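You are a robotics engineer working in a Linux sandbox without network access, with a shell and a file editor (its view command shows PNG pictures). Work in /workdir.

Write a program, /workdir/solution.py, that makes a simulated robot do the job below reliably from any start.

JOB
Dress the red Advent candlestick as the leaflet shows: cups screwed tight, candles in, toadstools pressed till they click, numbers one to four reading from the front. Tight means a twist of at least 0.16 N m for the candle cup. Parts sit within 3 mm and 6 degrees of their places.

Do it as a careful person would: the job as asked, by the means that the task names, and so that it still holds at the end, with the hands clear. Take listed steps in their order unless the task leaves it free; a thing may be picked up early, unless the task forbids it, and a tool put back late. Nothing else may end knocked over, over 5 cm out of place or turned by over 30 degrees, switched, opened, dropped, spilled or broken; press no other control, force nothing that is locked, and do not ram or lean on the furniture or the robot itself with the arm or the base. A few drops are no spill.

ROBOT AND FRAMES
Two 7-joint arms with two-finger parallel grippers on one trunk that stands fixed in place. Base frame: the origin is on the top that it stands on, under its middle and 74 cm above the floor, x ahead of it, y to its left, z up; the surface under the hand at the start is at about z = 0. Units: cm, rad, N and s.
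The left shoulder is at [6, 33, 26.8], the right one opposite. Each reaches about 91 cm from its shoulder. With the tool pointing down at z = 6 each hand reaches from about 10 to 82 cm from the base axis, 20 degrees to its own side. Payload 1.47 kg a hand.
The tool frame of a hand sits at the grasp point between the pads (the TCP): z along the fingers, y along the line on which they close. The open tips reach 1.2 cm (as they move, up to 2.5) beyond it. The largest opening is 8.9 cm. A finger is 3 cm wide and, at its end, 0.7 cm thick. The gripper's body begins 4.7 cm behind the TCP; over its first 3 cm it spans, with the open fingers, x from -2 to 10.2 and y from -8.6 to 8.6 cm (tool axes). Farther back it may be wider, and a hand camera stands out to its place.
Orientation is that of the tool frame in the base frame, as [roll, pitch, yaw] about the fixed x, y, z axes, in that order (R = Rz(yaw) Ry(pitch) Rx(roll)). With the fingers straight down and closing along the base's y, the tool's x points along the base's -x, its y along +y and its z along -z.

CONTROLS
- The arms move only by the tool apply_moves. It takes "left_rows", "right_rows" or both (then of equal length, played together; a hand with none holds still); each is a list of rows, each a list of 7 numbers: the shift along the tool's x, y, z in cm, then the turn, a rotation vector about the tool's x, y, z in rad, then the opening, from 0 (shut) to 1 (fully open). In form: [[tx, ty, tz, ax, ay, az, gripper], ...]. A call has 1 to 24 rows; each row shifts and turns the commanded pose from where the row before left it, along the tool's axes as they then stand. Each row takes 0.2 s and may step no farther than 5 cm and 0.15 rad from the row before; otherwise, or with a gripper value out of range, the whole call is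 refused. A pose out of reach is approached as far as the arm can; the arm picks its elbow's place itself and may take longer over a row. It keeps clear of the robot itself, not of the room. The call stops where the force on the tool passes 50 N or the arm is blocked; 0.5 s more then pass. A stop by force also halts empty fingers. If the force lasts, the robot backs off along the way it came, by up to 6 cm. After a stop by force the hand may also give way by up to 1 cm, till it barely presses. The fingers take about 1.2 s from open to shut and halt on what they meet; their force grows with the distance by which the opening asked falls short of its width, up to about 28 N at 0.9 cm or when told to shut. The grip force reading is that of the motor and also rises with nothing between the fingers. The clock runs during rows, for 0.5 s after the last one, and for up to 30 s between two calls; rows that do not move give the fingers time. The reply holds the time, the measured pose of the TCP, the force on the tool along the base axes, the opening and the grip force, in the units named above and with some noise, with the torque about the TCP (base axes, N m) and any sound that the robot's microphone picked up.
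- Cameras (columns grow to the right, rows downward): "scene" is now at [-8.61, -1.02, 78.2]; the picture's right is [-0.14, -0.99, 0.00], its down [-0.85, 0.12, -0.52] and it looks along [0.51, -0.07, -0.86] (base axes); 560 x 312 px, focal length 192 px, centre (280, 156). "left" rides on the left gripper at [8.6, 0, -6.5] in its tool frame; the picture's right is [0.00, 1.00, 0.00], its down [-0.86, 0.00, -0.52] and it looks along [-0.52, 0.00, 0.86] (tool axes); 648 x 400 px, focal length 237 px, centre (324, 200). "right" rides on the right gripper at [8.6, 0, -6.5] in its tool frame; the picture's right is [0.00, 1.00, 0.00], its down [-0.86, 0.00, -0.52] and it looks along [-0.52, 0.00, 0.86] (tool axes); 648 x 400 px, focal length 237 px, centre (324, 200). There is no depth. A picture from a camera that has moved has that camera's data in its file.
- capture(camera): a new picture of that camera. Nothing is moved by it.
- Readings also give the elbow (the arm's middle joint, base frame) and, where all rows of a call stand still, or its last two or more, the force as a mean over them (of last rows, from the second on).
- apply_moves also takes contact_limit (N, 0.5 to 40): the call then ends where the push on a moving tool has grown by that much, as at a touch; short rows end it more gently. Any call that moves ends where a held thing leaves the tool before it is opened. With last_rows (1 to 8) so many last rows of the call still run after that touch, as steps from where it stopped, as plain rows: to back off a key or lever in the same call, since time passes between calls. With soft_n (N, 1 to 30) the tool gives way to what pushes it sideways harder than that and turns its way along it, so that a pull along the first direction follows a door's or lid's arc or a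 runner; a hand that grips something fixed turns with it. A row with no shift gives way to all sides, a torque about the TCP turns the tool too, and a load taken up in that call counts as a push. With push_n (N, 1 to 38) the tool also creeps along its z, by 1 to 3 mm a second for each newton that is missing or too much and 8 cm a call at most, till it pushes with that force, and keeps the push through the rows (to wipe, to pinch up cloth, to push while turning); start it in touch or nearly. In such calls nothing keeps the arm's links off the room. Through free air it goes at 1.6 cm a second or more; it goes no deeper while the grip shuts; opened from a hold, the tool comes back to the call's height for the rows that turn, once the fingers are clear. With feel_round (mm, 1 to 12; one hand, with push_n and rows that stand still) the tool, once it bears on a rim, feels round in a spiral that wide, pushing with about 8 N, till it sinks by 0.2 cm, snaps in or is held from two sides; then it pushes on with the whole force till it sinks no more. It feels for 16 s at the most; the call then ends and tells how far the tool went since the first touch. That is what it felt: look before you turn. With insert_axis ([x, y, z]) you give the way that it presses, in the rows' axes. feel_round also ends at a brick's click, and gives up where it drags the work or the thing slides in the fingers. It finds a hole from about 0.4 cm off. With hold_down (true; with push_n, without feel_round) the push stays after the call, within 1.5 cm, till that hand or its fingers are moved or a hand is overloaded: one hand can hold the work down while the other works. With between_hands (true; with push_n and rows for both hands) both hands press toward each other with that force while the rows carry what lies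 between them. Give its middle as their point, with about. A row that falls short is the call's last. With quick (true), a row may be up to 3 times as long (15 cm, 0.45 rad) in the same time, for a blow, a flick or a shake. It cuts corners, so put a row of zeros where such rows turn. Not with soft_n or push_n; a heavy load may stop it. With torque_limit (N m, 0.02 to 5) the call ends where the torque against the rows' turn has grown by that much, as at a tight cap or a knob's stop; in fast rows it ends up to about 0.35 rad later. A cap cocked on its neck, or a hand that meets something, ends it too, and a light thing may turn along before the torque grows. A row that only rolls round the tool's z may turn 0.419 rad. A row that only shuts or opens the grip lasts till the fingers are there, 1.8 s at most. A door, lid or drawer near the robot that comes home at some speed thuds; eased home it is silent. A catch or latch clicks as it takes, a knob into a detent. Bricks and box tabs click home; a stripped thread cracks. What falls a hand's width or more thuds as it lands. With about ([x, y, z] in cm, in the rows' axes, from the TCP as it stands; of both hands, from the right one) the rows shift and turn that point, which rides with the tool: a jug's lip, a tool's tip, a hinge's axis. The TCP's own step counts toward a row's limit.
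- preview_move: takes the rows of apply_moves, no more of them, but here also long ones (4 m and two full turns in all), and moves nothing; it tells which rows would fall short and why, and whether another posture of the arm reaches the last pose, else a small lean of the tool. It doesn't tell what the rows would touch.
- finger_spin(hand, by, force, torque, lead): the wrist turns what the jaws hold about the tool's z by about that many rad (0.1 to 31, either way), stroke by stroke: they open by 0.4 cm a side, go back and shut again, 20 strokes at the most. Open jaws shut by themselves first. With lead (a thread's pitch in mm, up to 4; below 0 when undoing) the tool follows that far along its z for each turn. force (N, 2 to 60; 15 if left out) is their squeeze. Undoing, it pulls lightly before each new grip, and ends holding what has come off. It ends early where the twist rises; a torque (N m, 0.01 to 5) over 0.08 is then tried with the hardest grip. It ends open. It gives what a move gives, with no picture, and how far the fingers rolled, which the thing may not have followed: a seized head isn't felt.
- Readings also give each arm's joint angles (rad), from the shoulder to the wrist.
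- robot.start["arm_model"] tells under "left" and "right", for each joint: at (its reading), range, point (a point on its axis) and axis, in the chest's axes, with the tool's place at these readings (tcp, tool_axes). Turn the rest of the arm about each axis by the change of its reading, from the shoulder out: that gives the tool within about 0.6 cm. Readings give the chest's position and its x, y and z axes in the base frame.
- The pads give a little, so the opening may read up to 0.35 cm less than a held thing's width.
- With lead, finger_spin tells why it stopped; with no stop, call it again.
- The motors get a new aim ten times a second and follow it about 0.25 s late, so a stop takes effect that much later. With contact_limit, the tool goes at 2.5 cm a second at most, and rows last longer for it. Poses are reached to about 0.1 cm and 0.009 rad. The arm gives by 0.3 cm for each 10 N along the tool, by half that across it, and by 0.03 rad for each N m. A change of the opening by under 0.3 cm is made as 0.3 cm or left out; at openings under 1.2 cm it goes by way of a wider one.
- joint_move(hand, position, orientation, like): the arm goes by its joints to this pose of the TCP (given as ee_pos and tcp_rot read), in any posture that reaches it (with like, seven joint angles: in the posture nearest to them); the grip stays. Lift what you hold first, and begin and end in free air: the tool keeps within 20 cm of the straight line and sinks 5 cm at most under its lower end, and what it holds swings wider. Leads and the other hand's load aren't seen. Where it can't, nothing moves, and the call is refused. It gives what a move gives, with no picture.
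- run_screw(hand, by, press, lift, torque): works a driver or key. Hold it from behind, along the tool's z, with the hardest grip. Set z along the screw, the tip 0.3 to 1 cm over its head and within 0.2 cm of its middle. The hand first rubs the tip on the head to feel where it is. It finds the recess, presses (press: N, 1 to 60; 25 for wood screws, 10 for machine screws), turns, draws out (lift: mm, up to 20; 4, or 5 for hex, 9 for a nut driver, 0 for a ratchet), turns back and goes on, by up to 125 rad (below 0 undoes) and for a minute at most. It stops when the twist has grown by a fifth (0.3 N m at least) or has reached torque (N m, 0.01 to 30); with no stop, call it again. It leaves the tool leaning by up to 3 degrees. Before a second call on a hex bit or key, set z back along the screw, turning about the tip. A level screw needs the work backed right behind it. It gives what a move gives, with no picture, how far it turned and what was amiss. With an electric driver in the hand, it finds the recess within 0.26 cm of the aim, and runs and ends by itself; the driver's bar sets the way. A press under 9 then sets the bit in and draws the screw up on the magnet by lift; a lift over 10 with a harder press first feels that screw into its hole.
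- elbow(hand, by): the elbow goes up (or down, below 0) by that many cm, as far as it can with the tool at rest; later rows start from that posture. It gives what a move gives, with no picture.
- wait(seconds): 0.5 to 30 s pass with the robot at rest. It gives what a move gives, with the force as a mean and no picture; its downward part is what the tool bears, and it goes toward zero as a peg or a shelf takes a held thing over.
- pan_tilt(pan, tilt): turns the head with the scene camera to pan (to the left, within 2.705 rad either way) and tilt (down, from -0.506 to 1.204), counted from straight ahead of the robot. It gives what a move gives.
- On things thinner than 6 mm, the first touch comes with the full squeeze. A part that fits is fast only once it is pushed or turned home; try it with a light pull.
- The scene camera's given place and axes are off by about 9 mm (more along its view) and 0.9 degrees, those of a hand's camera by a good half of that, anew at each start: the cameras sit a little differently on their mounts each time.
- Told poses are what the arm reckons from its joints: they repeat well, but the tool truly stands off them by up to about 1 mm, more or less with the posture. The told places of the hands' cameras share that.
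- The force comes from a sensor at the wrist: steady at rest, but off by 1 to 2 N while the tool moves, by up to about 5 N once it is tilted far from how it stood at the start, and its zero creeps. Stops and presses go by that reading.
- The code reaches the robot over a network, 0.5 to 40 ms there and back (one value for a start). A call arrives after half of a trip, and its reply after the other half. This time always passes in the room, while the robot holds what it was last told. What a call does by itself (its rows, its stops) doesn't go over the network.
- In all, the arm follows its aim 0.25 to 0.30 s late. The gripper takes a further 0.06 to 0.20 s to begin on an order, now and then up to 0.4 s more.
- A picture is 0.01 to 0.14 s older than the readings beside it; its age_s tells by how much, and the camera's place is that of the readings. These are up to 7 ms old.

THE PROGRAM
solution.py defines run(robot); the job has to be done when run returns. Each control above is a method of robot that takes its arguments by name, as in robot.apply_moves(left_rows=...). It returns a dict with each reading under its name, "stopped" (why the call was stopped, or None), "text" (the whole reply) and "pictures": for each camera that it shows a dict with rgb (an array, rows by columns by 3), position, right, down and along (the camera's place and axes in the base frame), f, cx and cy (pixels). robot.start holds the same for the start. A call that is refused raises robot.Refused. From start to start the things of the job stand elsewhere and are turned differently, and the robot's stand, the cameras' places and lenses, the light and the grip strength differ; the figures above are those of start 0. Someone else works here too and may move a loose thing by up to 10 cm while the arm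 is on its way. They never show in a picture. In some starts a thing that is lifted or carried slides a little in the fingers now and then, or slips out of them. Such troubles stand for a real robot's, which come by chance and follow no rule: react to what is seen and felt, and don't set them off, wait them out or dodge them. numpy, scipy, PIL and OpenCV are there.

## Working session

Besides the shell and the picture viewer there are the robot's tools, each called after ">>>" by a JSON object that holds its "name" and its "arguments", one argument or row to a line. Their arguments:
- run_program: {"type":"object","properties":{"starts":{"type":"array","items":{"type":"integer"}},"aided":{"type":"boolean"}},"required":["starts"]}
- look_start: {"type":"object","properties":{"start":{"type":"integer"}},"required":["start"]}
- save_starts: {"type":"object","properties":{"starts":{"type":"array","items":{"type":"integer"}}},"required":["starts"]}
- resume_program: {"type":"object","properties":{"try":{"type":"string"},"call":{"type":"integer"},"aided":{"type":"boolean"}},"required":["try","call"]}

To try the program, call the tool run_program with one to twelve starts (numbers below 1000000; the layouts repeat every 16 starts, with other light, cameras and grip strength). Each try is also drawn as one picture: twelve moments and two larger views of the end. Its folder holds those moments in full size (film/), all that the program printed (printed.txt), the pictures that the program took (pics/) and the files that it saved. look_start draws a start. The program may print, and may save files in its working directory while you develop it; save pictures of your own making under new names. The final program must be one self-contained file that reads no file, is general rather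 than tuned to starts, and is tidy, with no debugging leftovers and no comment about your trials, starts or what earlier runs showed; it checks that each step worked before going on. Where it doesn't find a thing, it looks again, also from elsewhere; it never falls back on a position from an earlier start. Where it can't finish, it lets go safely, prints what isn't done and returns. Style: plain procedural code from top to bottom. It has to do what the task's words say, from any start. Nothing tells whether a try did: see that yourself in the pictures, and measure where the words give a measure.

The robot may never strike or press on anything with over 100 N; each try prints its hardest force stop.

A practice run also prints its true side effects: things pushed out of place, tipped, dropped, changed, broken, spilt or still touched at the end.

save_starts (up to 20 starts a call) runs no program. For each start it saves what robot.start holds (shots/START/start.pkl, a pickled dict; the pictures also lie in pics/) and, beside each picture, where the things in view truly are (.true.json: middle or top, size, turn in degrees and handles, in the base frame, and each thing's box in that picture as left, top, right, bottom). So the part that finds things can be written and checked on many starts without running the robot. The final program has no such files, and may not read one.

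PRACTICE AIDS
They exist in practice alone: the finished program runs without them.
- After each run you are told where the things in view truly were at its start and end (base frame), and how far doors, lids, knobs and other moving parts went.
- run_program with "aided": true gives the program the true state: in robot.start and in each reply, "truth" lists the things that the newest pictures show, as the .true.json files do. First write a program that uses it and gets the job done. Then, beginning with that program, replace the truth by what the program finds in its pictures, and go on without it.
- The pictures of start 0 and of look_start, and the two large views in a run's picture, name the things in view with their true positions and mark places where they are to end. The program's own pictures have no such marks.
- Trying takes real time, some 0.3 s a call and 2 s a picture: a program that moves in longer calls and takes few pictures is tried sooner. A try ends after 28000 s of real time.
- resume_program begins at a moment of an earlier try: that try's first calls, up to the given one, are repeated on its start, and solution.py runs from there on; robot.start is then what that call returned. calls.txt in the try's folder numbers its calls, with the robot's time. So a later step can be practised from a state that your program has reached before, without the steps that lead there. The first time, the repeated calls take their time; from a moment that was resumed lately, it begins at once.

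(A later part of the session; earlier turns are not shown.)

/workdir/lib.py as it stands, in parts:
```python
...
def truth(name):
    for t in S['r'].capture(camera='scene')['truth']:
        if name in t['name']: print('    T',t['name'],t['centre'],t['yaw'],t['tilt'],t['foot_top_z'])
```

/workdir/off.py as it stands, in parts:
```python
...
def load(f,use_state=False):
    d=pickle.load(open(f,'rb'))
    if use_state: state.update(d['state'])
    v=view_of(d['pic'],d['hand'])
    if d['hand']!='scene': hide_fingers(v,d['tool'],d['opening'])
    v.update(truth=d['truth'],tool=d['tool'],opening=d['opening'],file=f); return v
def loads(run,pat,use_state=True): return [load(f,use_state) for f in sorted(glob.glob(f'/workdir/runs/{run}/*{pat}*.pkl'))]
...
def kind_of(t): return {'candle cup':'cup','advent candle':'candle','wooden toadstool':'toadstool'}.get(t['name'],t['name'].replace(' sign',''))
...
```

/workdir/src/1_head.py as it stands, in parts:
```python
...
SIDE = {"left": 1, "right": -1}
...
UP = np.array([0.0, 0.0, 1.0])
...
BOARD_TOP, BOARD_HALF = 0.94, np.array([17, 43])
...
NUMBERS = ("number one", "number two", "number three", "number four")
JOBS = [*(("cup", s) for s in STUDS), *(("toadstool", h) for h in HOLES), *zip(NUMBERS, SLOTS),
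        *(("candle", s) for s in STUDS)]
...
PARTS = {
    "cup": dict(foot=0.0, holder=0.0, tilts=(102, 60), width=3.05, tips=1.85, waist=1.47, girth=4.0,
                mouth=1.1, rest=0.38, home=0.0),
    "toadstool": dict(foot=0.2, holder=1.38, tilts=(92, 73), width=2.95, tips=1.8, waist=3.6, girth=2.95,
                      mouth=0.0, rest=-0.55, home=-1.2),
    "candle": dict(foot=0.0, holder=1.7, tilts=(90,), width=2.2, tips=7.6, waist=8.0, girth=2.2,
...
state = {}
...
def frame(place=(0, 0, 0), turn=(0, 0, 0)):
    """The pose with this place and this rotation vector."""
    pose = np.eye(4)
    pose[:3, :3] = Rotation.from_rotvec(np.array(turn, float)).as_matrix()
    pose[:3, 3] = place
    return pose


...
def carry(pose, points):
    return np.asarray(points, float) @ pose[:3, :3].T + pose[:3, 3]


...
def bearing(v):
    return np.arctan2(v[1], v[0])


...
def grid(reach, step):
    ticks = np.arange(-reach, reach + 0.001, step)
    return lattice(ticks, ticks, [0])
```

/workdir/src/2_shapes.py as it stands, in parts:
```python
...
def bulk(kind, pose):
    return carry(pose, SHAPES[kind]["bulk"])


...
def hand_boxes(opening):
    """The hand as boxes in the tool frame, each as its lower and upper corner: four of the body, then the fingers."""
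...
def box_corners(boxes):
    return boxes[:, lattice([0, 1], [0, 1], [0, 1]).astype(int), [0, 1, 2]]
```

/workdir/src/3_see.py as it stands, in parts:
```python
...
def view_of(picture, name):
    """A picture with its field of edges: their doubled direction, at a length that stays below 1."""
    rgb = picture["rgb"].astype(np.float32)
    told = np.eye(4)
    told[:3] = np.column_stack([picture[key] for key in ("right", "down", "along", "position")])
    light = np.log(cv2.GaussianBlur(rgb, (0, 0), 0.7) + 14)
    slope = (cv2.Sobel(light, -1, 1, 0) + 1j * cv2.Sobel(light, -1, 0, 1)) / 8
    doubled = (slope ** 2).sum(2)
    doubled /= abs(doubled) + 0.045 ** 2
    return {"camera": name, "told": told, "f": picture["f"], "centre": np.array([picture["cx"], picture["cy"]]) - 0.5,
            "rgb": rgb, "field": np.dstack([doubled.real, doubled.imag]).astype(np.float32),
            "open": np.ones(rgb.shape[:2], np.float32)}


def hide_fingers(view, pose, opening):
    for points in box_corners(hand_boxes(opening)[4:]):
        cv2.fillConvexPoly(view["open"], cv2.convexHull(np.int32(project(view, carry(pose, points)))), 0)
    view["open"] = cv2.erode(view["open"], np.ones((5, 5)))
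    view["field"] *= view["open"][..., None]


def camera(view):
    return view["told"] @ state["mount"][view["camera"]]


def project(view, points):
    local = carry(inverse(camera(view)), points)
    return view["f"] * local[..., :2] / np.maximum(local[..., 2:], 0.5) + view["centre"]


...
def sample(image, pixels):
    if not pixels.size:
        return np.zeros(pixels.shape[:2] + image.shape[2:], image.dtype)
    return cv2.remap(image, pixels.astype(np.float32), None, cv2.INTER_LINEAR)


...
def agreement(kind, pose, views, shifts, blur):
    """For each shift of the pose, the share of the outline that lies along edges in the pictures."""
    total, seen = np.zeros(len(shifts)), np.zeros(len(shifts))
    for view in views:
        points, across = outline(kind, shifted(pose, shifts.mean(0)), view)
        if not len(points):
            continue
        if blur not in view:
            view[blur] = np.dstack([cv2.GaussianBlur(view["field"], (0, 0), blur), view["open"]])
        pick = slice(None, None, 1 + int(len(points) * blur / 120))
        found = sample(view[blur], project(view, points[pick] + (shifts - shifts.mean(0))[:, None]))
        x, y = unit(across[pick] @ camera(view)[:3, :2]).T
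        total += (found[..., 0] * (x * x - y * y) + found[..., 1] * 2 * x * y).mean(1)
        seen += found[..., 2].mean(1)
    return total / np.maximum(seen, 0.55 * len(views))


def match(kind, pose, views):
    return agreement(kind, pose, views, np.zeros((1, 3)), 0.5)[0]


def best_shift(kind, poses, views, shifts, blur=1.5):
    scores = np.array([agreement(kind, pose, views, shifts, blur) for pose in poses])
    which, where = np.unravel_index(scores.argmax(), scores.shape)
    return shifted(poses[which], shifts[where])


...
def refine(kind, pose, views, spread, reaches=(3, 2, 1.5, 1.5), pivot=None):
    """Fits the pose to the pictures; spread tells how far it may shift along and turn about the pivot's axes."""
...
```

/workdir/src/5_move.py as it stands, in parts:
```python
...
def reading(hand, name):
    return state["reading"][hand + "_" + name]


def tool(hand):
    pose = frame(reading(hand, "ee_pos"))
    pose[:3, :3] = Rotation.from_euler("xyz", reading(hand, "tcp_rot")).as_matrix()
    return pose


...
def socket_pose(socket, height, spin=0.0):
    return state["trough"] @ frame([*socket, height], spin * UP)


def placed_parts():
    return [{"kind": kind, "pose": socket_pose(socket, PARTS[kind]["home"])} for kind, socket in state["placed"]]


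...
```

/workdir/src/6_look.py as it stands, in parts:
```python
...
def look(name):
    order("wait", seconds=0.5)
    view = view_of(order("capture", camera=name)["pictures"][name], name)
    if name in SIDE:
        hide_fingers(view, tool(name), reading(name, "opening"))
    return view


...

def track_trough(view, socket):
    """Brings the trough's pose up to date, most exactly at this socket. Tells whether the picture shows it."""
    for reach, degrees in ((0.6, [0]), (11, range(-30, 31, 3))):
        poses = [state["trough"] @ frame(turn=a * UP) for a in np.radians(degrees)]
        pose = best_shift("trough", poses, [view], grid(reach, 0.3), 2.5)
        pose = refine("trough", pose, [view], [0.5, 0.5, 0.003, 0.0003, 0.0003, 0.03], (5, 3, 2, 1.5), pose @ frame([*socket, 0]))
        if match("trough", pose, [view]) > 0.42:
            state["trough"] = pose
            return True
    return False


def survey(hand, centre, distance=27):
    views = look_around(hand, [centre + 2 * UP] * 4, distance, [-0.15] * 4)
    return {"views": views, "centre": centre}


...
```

View /workdir/v/a.png

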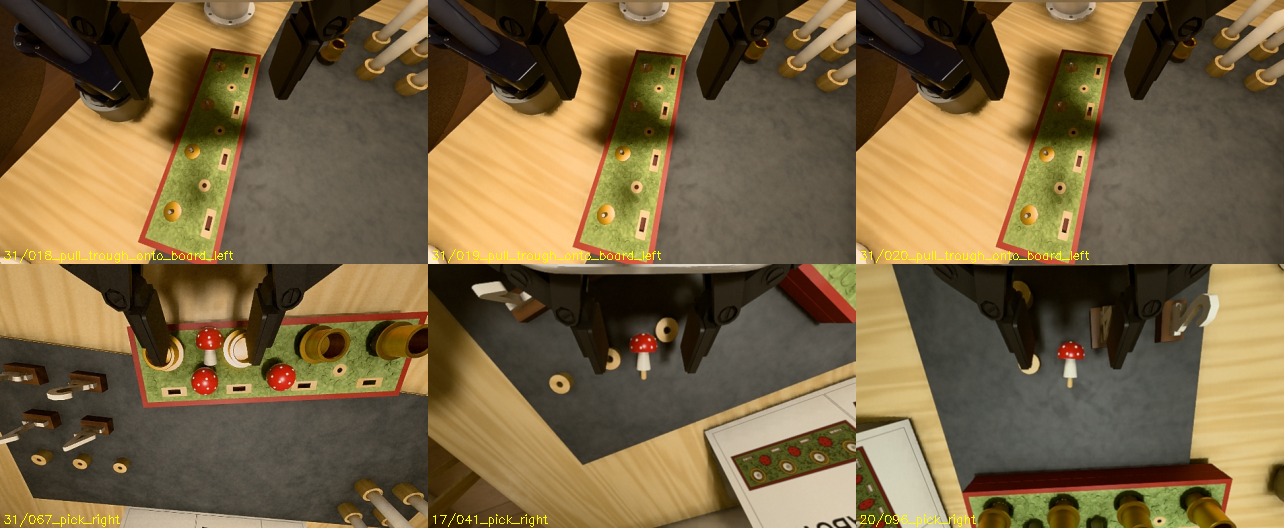

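```bash
cd /workdir && awk '/===== toadstool/{n++} n>=1&&n<3' runs/011_start31/log.txt | grep -v "preview\|swing_el\|joint_\|fitted pick" | cut -c1-200 | head -44; for s in 16 17 20 31; do echo $s; grep "track_load" runs/011_start$s/log.txt | awk '{print $7}' | tr '\n' ' '; grep -c "left the tool" runs/011_start$s/log.txt; done; grep -h "contact_limit': 25" runs/011_start20/log.txt | cut -c1-120 | head -3
```

```text
[806 #363] fit_part ===== toadstool (-8.4, -1.2)
[824 #376]    pick -> True right op 2.89 angles [-165.   -0.    0.] [-0.    0.    4.26]
[830 #380]    track_trough -> True shot 55 m=0.47 [25.1  -5.94  4.25] 103.9
[830 #380]    track_load -> [-0.   -0.01  4.24] toadstool m=0.57 [25.18 -6.    6.97] tilt=4.5 T: toadstool d=[ 0.02 -0.09 -0.28] tilt=4 yaw=3.0
[836 #384]        apply_ r {'contact_limit': 7} [24.78 -5.86  8.12] F [-0.2  0.8  1.1] op 2.89 q7 -0.07 stopped in row 11 (right hand): CONTACT
[836 #384]    lower -> -0.35 off [ 0.1  -0.05] F [-0.2, 0.8, 1.1] [-76.   1.   5.]
[836 #384]    insert -> True
[840 #388]    track_trough -> True shot 56 m=0.69 [25.06 -5.93  4.24] 103.8
[840 #388]      fitted sits shot 56 toadstool m=0.09 [25.16 -6.    3.68] tilt=4.8 T: toadstool d=[-2.55  0.11 -1.29] tilt=78 yaw=94.0 moved [ 0.05 -0.07 -0.02]
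[840 #388]    sits -> False
[855 #399]    pick -> True right op 2.89 angles [-165.   -0.    0.] [-0.04  0.    4.28]
[860 #403]    track_trough -> True shot 58 m=0.46 [25.09 -5.93  4.24] 103.8
[860 #403]    track_load -> [-0.03 -0.01  4.31] toadstool m=0.57 [25.09 -5.89  6.83] tilt=4.6 T: toadstool d=[ 0.01 -0.   -0.14] tilt=5 yaw=2.0
[864 #405]        apply_ r {'contact_limit': 7} [24.78 -5.9   8.16] F [-0.3  0.1  1.2] op 2.89 q7 -0.091 stopped in row 12 (right hand): CONTACT
[864 #405]    lower -> -0.38 off [ 0.02 -0.03] F [-0.3, 0.1, 1.2] [-76.   1.   5.]
[864 #405]    insert -> True
[869 #409]    track_trough -> True shot 59 m=0.58 [25.08 -5.91  4.24] 103.7
[869 #409]      fitted sits shot 59 toadstool m=0.67 [25.15 -5.93  3.81] tilt=4.9 T: toadstool d=[-0.03  0.04 -0.12] tilt=5 yaw=2.0 moved [ 0.02 -0.02  0.12]
[869 #409]    sits -> True
[877 #413]        apply_ r {'contact_limit': 3} [24.52 -5.9  11.11] F [-0.2  0.4  0.5] op 0.0 q7 0.457 stopped in row 23 (right hand): CONTACT
[878 #414]        apply_ r {'push_n': 5} [24.64 -5.91 10.74] F [-0.5  0.6  5.4] op 0.0 q7 0.456 
[880 #415]        apply_ r {'push_n': 8} [24.61 -5.86 10.68] F [-0.7  0.3  6.7] op 0.0 q7 0.456 
[881 #416]        apply_ r {'push_n': 11} [24.55 -5.96 10.43] F [-0.5  0.   7.7] op 0.0 q7 0.452 
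[882 #417]        apply_ r {'push_n': 14} [24.61 -5.84 10.21] F [-1.4 -0.9 14.1] op 0.0 q7 0.45 heard: snap
[885 #418]    press_home -> True
[885 #418] fit_part ===== toadstool (0.0, -1.2)
[902 #433]    pick -> True right op 2.96 angles [180.  -0.  -0.] [0.03 0.   4.32]
[908 #437]    track_trough -> True shot 61 m=0.57 [23.03  2.25  4.09] 103.8
[908 #437]    track_load -> [ 0.03 -0.01  4.4 ] toadstool m=0.60 [23.1   2.17  6.71] tilt=4.6 T: toadstool d=[ 0.01 -0.06 -0.12] tilt=5 yaw=17.0
[912 #439]        apply_ r {'contact_limit': 7} [22.7   2.27  7.97] F [-0.1  1.   0.2] op 2.96 q7 -0.164 stopped in row 12 (right hand): CONTACT
[912 #439]    lower -> -0.51 off [ 0.08 -0.02] F [-0.1, 1.0, 0.2] [-76.   1.   5.]
[912 #439]    insert -> True
[917 #443]    track_trough -> True shot 62 m=0.60 [23.02  2.22  4.09] 103.8
[917 #443]      fitted sits shot 62 toadstool m=0.71 [23.    2.21  3.6 ] tilt=4.9 T: toadstool d=[ 0.11 -0.01 -0.11] tilt=6 yaw=18.0 moved [-0.07 -0.01  0.06]
[917 #443]    sits -> True
[926 #448]        apply_ r {'contact_limit': 3} [22.53  2.22 10.9 ] F [-0.6  0.3  0.9] op 0.0 q7 0.368 stopped in row 22 (right hand): CONTACT
[927 #449]        apply_ r {'push_n': 5} [22.48  2.31 10.9 ] F [-0.7  0.4  4.7] op 0.0 q7 0.368 
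[929 #450]        apply_ r {'push_n': 8} [22.58  2.23 10.69] F [-0.6  0.4  7.2] op 0.0 q7 0.363 
[930 #451]        apply_ r {'push_n': 11} [22.53  2.33 10.6 ] F [-0.9  0.7 10.8] op 0.0 q7 0.36 
[931 #452]        apply_ r {'push_n': 14} [22.53  2.28 10.53] F [-0.7  0.4 13.4] op 0.0 q7 0.361 
[933 #453]        apply_ r {'push_n': 17} [22.53  2.32 10.47] F [-1.   0.6 16.4] op 0.0 q7 0.361 
[934 #454]        apply_ r {'push_n': 20} [22.58  2.19 10.1 ] F [ 0.1 -1.1 19.1] op 0.0 q7 0.353 heard: snap
[936 #455]    press_home -> True
16
4.37] 4.55] 4.3 4.33] 4.35] 4.28] 4.47] 5.19] -0. 0
17
4.25] 4.34] 4.3 4.28] 4.38] -0.01 0
20
4.33] 4.11] 4.25] 4.24] 2.6 2.66] -0.01 4.26] 1
31
4.32] 4.35] -0.02 -0.01 4.24] 4.31] -0.01 0
[124 #77]        apply_ r {'contact_limit': 25} [36.8  -3.1   7.03] F [-5.9  1.2  1.3] op 0.56 q7 0.796 
```

```bash
cd /workdir && grep -n "left the tool" runs/011_start20/log.txt | cut -c1-60; n=$(grep -n "left the tool" runs/011_start20/log.txt | cut -d: -f1); sed -n "$((n-3)),$((n+32))p" runs/011_start20/log.txt | grep -v "preview\|swing_el\|joint_" | cut -c1-210; grep -h "best_pull\|find_trough" runs/011_start20/log.txt | cut -c1-140
```

```text
36:[394 #229]        apply_ l {} [31.74  8.6  13.13] F [-0.3
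[381 #219]      fitted pick shot 44 cup m=0.70 [25.81 22.    1.29] tilt=0.2 T:candle cup d=[-0.01  0.   -0.36] tilt=0 yaw=6.0 moved [-0.03 -0.01  0.15]
[381 #219]      fitted pick shot 44 cup m=0.76 [25.82 22.01  1.2 ] tilt=0.2 T:candle cup d=[-0.03 -0.01 -0.27] tilt=0 yaw=6.0 moved [-0.01 -0.    0.05]
[392 #227]    pick -> True left op 3.08 angles [150.   0.  -0.] [0.02 0.   4.31]
[394 #229]        apply_ l {} [31.74  8.6  13.13] F [-0.3 -0.3 -0.1] op 0.0 q7 0.637 stopped in row 7 (left hand): the held thing left the tool
[394 #229]    insert -> False
[402 #235]      fitted pick shot 45 cup m=0.68 [30.72 35.78  1.2 ] tilt=0.2 T:candle cup d=[-0.02 -0.07 -0.27] tilt=0 yaw=-90.0 moved [-0.02 -0.01  0.  ]
[402 #235]      fitted pick shot 45 cup m=0.69 [30.73 35.79  1.22] tilt=0.6 T:candle cup d=[-0.04 -0.08 -0.29] tilt=0 yaw=-90.0 moved [-0.    0.    0.03]
[412 #242]    pick -> True left op 3.08 angles [-150.    0.   -0.] [0.03 0.   4.33]
[417 #246]    track_trough -> True shot 46 m=0.70 [36.86 -2.54  4.26] -176.4
[417 #246]    track_load -> [0.03 0.02 4.11] cup m=0.61 [36.88 -2.97  8.13] tilt=0.4 T:candle cup d=[-0.07  0.07 -0.49] tilt=0 yaw=-174.0
[420 #248]        apply_ l {'contact_limit': 3} [36.85 -2.58  9.03] F [-0.4 -1.6 -2.7] op 3.08 q7 0.522 stopped in row 10 (left hand): CONTACT
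[420 #248]    lower -> 0.67 off [0.   0.09] F [-0.4, -1.6, -2.7] [126.  -0.   0.]
[420 #248]    insert -> True
[425 #252]    track_trough -> True shot 47 m=0.79 [36.92 -2.54  4.26] -176.4
[425 #252]      fitted sits shot 47 cup m=0.55 [36.86 -2.59  4.74] tilt=0.5 T:candle cup d=[-0.04 -0.01 -0.31] tilt=0 yaw=-174.0 moved [-0.06 -0.05  0.1 ]
[425 #252]    sits -> True
[437 #261]        apply_ l {'push_n': 8} [36.91 -2.56  8.95] F [-3.4  4.  10.1] op 3.04 q7 1.576 
[510 #262]        finger l {'by': 31, 'force': 20, 'torque': 0.26, 'lead': 1.0} [36.94 -2.63  8.74] F [-0.7 -0.4 -0.3] op 4.64 q7 -0.274 fingers rolled: 18.448 / strokes: 8 / stopped: the twist at the wrist ros
[513 #264]    screw_tight -> True
[513 #264] fit_part ===== cup (4.2, 2.0)
[518 #268]      fitted pick shot 48 cup m=0.71 [23.24 35.79  1.28] tilt=0.2 T:candle cup d=[-0.04  0.01 -0.35] tilt=0 yaw=-90.0 moved [-0.01  0.04  0.07]
[518 #268]      fitted pick shot 48 cup m=0.79 [23.25 35.76  1.24] tilt=0.1 T:candle cup d=[-0.05  0.04 -0.31] tilt=0 yaw=-90.0 moved [-0.    0.01  0.03]
[530 #276]    pick -> True left op 3.0 angles [-165.    0.   -0.] [0.02 0.   4.34]
[534 #280]    track_trough -> True shot 49 m=0.45 [28.69 -2.56  4.18] -178.4
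[534 #280]    track_load -> [0.03 0.01 4.25] cup m=0.66 [28.53 -3.11  8.01] tilt=0.6 T:candle cup d=[-0.01  0.01 -0.38] tilt=0 yaw=-161.0
[538 #283]        apply_ l {'contact_limit': 3} [28.63 -2.51  9.76] F [-0.7 -0.3 -1.6] op 3.0 q7 0.567 stopped in row 7 (left hand): CONTACT
[538 #283]    lower -> 1.32 off [ 0.02 -0.03] F [-0.7, -0.3, -1.6] [124.  -0.  -0.]
[541 #288]    track_trough -> True shot 50 m=0.65 [28.55 -2.45  4.18] -179.8
[541 #288]    track_load -> [0.02 0.02 4.24] cup m=0.67 [28.66 -2.57  8.88] tilt=0.5 T:candle cup d=[-0.05  0.07 -0.35] tilt=0 yaw=-178.0
[544 #290]        apply_ l {'contact_limit': 1.5} [28.49 -1.6   9.76] F [-0.8 -0.3 -0.2] op 3.0 q7 0.307 stopped in row 6 (left hand): CONTACT
[544 #290]    lower -> 1.34 off [0.03 0.01] F [-0.8, -0.3, -0.2] [107.   0.  -0.]
[548 #293]        apply_ l {'contact_limit': 3} [28.54 -2.45  8.98] F [-0.3 -0.8 -3. ] op 3.0 q7 0.319 stopped in row 11 (left hand): CONTACT
[548 #293]    lower -> 0.32 off [-0.01  0.  ] F [-0.3, -0.8, -3.0] [107.   0.  -0.]
[548 #293]    insert -> True
[553 #297]    track_trough -> True shot 51 m=0.73 [28.54 -2.4   4.18] 180.0
[553 #297]      fitted sits shot 51 cup m=0.61 [28.54 -2.5   4.74] tilt=0.4 T:candle cup d=[-0.03  0.1  -0.41] tilt=0 yaw=-178.0 moved [ 0.   -0.1   0.18]
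[37 #23]    find_trough -> left [28.9  -0.33  4.28] [-176.14   -0.73   -0.32] support -1.7 [ 0.39  0.58 -0.78]
[75 #56]    find_trough -> right [28.83 -0.4   4.21] [-176.27   -0.6     0.09] support -1.7 [-0.04  0.09 -1.13]
[92 #72]    best_pull -> ((-4.2, 2.0), array([ 3.86, -1.04,  0.  ])) support -1.7
[154 #103]    find_trough -> left [32.52 -1.45  4.31] [-174.66   -0.67   -0.21] support 1.9 [ 0.38  0.55 -0.75]
[190 #136]    find_trough -> right [32.44 -1.51  4.22] [-174.74   -0.48    0.05] support 1.9 [ 0.    0.06 -1.11]
```

```bash
cd /workdir && python - <<'EOF'
s=open('src/3_see.py').read()
a=s.index('def hide_fingers('); b=s.index('def camera(view)')
s=s[:a]+'''def without(view, clouds):
    """The view with the patches left out that these clouds of points cover."""
    free = np.ones_like(view["open"])
    for points in clouds:
        cv2.fillConvexPoly(free, cv2.convexHull(np.int32(project(view, points).clip(-3000, 3000))), 0)
    free = cv2.erode(free, np.ones((5, 5)))
    return {**view, "open": view["open"] * free, "field": view["field"] * free[..., None], "blurred": {}}


'''+s[b:]
s=s.replace('''"open": np.ones(rgb.shape[:2], np.float32)}''','''"open": np.ones(rgb.shape[:2], np.float32), "blurred": {}}''')
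s=s.replace('''        if blur not in view:
            view[blur] =''','''        if blur not in view["blurred"]:
            view["blurred"][blur] =''').replace("sample(view[blur],",'sample(view["blurred"][blur],')
s=s.replace("np.maximum(seen, 0.55 * len(views))",'np.maximum(seen, (0.35 if kind == "trough" else 0.55) * len(views))')
open('src/3_see.py','w').write(s)
s=open('src/6_look.py').read()
s=s.replace('''    if name in SIDE:
        hide_fingers(view, tool(name), reading(name, "opening"))
    return view
''','''    if name not in SIDE:
        return view
    return without(view, carry(tool(name), box_corners(hand_boxes(reading(name, "opening"))[4:])))
''')
a=s.index('def track_trough('); b=s.index('def survey(')
s=s[:a]+'''def track_trough(view, socket, hiding):
    """Brings the trough's pose up to date, as it may shift, turn or rock. Tells whether the picture shows it."""
    view = without(view, [bulk(part["kind"], part["pose"]) for part in [*placed_parts(), hiding]])
    for reach, degrees, least in ((0.9, range(-4, 5, 2), 0.45), (11, range(-30, 31, 3), 0.6)):
        poses = [socket_pose(socket, 0, a) @ frame(-np.append(socket, 0)) for a in np.radians(degrees)]
        pose = best_shift("trough", poses, [view], grid(reach, 0.3), 2.5)
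        for spread, reaches in (([0.5, 0.5, 0.3, 0.03, 0.03, 0.03], (6, 4, 3, 2)), ([0.1, 0.1, 0.1, 0.01, 0.01, 0.01], (1.5, 1.5))):
            pose = refine("trough", pose, [view], spread, reaches, pose @ frame([*socket, 0]))
        if match("trough", pose, [view]) > least:
            state["trough"] = pose
            return True
    return False


'''+s[b:]
open('src/6_look.py','w').write(s)
s=open('off.py').read()
s=s.replace("if d['hand']!='scene': hide_fingers(v,d['tool'],d['opening'])","if d['hand']!='scene': v=without(v,carry(d['tool'],box_corners(hand_boxes(d['opening'])[4:])))")
open('off.py','w').write(s)
EOF
cat > t8.py <<'EOF'
from off import *
for run in sys.argv[1:]:
    print(run)
    for f in sorted(glob.glob(f'runs/{run}/*insert*.pkl')+glob.glob(f'runs/{run}/*sits*.pkl')):
        v=load(f,True); kind,socket=[j for j in JOBS if j not in state['placed']][0]
        hid={'kind':kind,'pose':v['tool']@state['load']['pose'] if state['load'] else socket_pose(socket,PARTS[kind]['rest'])}
        old=socket_pose(socket,0)[:3,3]; ok=track_trough(v,socket,hid); T=state['trough']
        m=match('trough',T,[without(v,[bulk(p['kind'],p['pose']) for p in [*placed_parts(),hid]])])
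        print(' ',f.split('/')[-1][:10],ok,f'{m:.2f}',socket_pose(socket,0)[:3,3],socket_pose(socket,0)[:3,3]-old,np.degrees([bearing(T[:3,0]),*T[2,:2]]))
EOF
python t8.py 011_start16 011_start20 011_start31 | cut -c1-110
cat > t9.py <<'EOF'
from off import *
for run in ['010_start16','010_start17','010_start20','010_start25','010_start27','010_start31']:
    r=[]
    for h,kinds in (('left',['cup']),('right',NUMBERS)):
        vs=loads(run,'survey_'+h); truth={}
        for v in vs:
            for t in v['truth']: truth[(t['name'],tuple(t['centre']))]=t
        k='cup' if h=='left' else 'block'
        r.append(np.array([refine(k,frame([*t['centre'][:2],BOARD_TOP],np.radians(t['yaw'])*UP),vs,[.3,.3,1,0,0,.1])[2,3]-BOARD_TOP for t in truth.values() if kind_of(t) in kinds]))
    print(run,*r)
EOF
python t9.py
```

```text
011_start16
  019_insert True 0.87 [ 40.99 -18.37   4.12] [ 0.06 -0.03 -0.01] [134.92  -0.    -0.12]
  020_sits_l True 0.86 [ 40.99 -18.4    4.13] [-0.   -0.03  0.01] [134.98  -0.01  -0.1 ]
  027_insert True 0.85 [ 35.08 -12.4    4.1 ] [ 0.02  0.05 -0.03] [135.04   0.04  -0.04]
  028_sits_l True 0.85 [ 35.02 -12.43   4.1 ] [-0.06 -0.02 -0.03] [134.89   0.03  -0.05]
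  030_insert True 0.84 [29.09 -6.44  4.08] [-0.    0.04 -0.06] [134.86   0.07  -0.27]
  031_insert True 0.87 [29.1  -6.48  4.12] [ 0.   -0.03 -0.02] [134.89   0.03   0.09]
  032_sits_l True 0.88 [29.09 -6.48  4.12] [-0.01  0.01 -0.02] [134.89   0.     0.06]
  034_insert True 0.84 [23.15 -0.51  4.08] [-0.02  0.04 -0.06] [134.96   0.12  -0.13]
  035_sits_l True 0.87 [23.17 -0.45  4.09] [ 0.02  0.06 -0.06] [134.81   0.05   0.03]
  037_insert True 0.86 [ 40.23 -13.03   4.14] [-0.01  0.09  0.02] [134.16  -0.07  -0.09]
  038_sits_r True 0.87 [ 40.22 -13.05   4.14] [-0.01 -0.02  0.03] [134.09  -0.14  -0.43]
  040_insert True 0.86 [34.44 -7.05  4.12] [ 0.07 -0.03 -0.01] [134.19   0.11  -0.16]
  041_sits_r True 0.87 [34.39 -7.04  4.14] [-0.05 -0.    0.02] [134.21   0.17  -0.48]
  043_insert True 0.89 [28.53 -0.99  4.13] [-0.02  0.02 -0.  ] [134.2    0.11   0.1 ]
  044_insert True 0.62 [28.54 -1.04  4.11] [ 0.02 -0.06 -0.03] [134.1   -0.11   0.02]
  045_sits_r False 0.09 [22.65  5.02  4.13] [0. 0. 0.] [134.14   0.06   0.15]
011_start20
  037_insert True 0.88 [45.27 -2.28  4.41] [0.09 0.06 0.08] [-174.63   -0.81   -0.19]
  038_sits_l True 0.91 [45.23 -2.2   4.41] [-0.02  0.06  0.08] [-174.45   -0.75   -0.34]
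  046_insert True 0.87 [36.82 -2.58  4.34] [-0.04  0.42  0.08] [-176.55   -0.76   -0.09]
  047_sits_l True 0.88 [36.87 -2.59  4.35] [ 0.01 -0.05  0.09] [-176.55   -0.8    -0.13]
  049_insert True 0.88 [28.57 -2.51  4.28] [0.03 0.56 0.09] [-179.87   -0.7    -0.18]
  050_insert True 0.89 [28.57 -2.5   4.28] [-0.12  0.06  0.1 ] [-179.9    -0.7    -0.03]
  051_sits_l True 0.91 [28.56 -2.45  4.29] [0.01 0.   0.1 ] [179.89  -0.66  -0.04]
  082_insert True 0.79 [20.14 -2.1   4.16] [0.   0.3  0.05] [178.73  -0.67   0.24]
  083_insert True 0.82 [19.96 -1.92  4.19] [-0.18  0.1   0.08] [178.74  -0.28   0.05]
  084_sits_l True 0.76 [19.92 -1.85  4.18] [-0.12  0.05  0.07] [178.64  -0.03  -0.01]
  086_insert True 0.88 [41.15  0.83  4.32] [ 0.07 -0.    0.03] [178.39  -0.75  -0.1 ]
  087_sits_r True 0.89 [41.15  0.82  4.31] [ 0.01 -0.02  0.02] [178.36  -0.77  -0.06]
  089_insert True 0.83 [32.71  1.05  4.22] [-0.05 -0.    0.  ] [178.42  -0.69   0.19]
  090_sits_r True 0.89 [32.74  1.06  4.25] [-0.    0.02  0.03] [178.37  -0.7    0.03]
011_start31
  043_insert True 0.82 [ 24.41 -10.95   4.11] [-0.02 -0.05 -0.01] [106.55  -1.24  -4.56]
  044_sits_l True 0.86 [ 24.39 -10.96   4.09] [-0.01  0.   -0.03] [106.52  -1.21  -4.78]
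  046_insert True 0.88 [21.22 -2.78  3.88] [-0.79  0.15 -0.07] [104.57  -0.99  -4.84]
  047_sits_l True 0.87 [21.22 -2.79  3.86] [-0.    0.01 -0.07] [104.6   -1.01  -4.72]
  049_insert True 0.89 [19.13  5.44  3.72] [ 0.02  0.15 -0.05] [103.97  -0.88  -4.91]
  050_sits_l True 0.89 [19.07  5.41  3.71] [-0.04 -0.01 -0.07] [104.12  -0.89  -4.86]
  052_insert True 0.86 [16.98 13.57  3.6 ] [-0.05  0.05 -0.02] [104.11  -0.89  -4.58]
  053_sits_l True 0.80 [16.9  13.54  3.61] [-0.07 -0.02 -0.01] [104.27  -0.92  -4.67]
  055_insert True 0.76 [25.11 -5.96  4.19] [-0.06  0.05 -0.06] [103.84  -1.03  -4.84]
  056_sits_r True 0.89 [25.1  -5.97  4.13] [-0.   -0.03 -0.11] [103.86  -0.9   -4.46]
  058_insert True 0.69 [25.12 -5.95  4.18] [ 0.06 -0.02 -0.07] [103.84  -1.    -4.37]
  059_sits_r True 0.84 [25.11 -5.95  4.15] [ 0.02 -0.02 -0.1 ] [103.84  -0.91  -4.57]
  061_insert True 0.90 [23.04  2.23  4.04] [-0.04 -0.01 -0.05] [103.83  -0.92  -4.7 ]
  062_sits_r True 0.90 [23.05  2.18  4.04] [ 0.01 -0.07 -0.05] [103.83  -0.9   -4.51]
010_start16 [0.04 0.04 0.02 0.  ] [0.16 0.16 0.2  0.14]
010_start17 [-0.02  0.02 -0.03  0.01] [0.08 0.01 0.02 0.11]
010_start20 [0.3  0.31 0.27 0.29] [0.39 0.34 0.32 0.35]
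010_start25 [0.21 0.23 0.22 0.18] [0.39 0.4  0.38 0.4 ]
010_start27 [0.21 0.25 0.26 0.33] [0.31 0.31 0.31 0.34]
010_start31 [0.22 0.21 0.23 0.21] [0.27 0.22 0.24 0.26]
```

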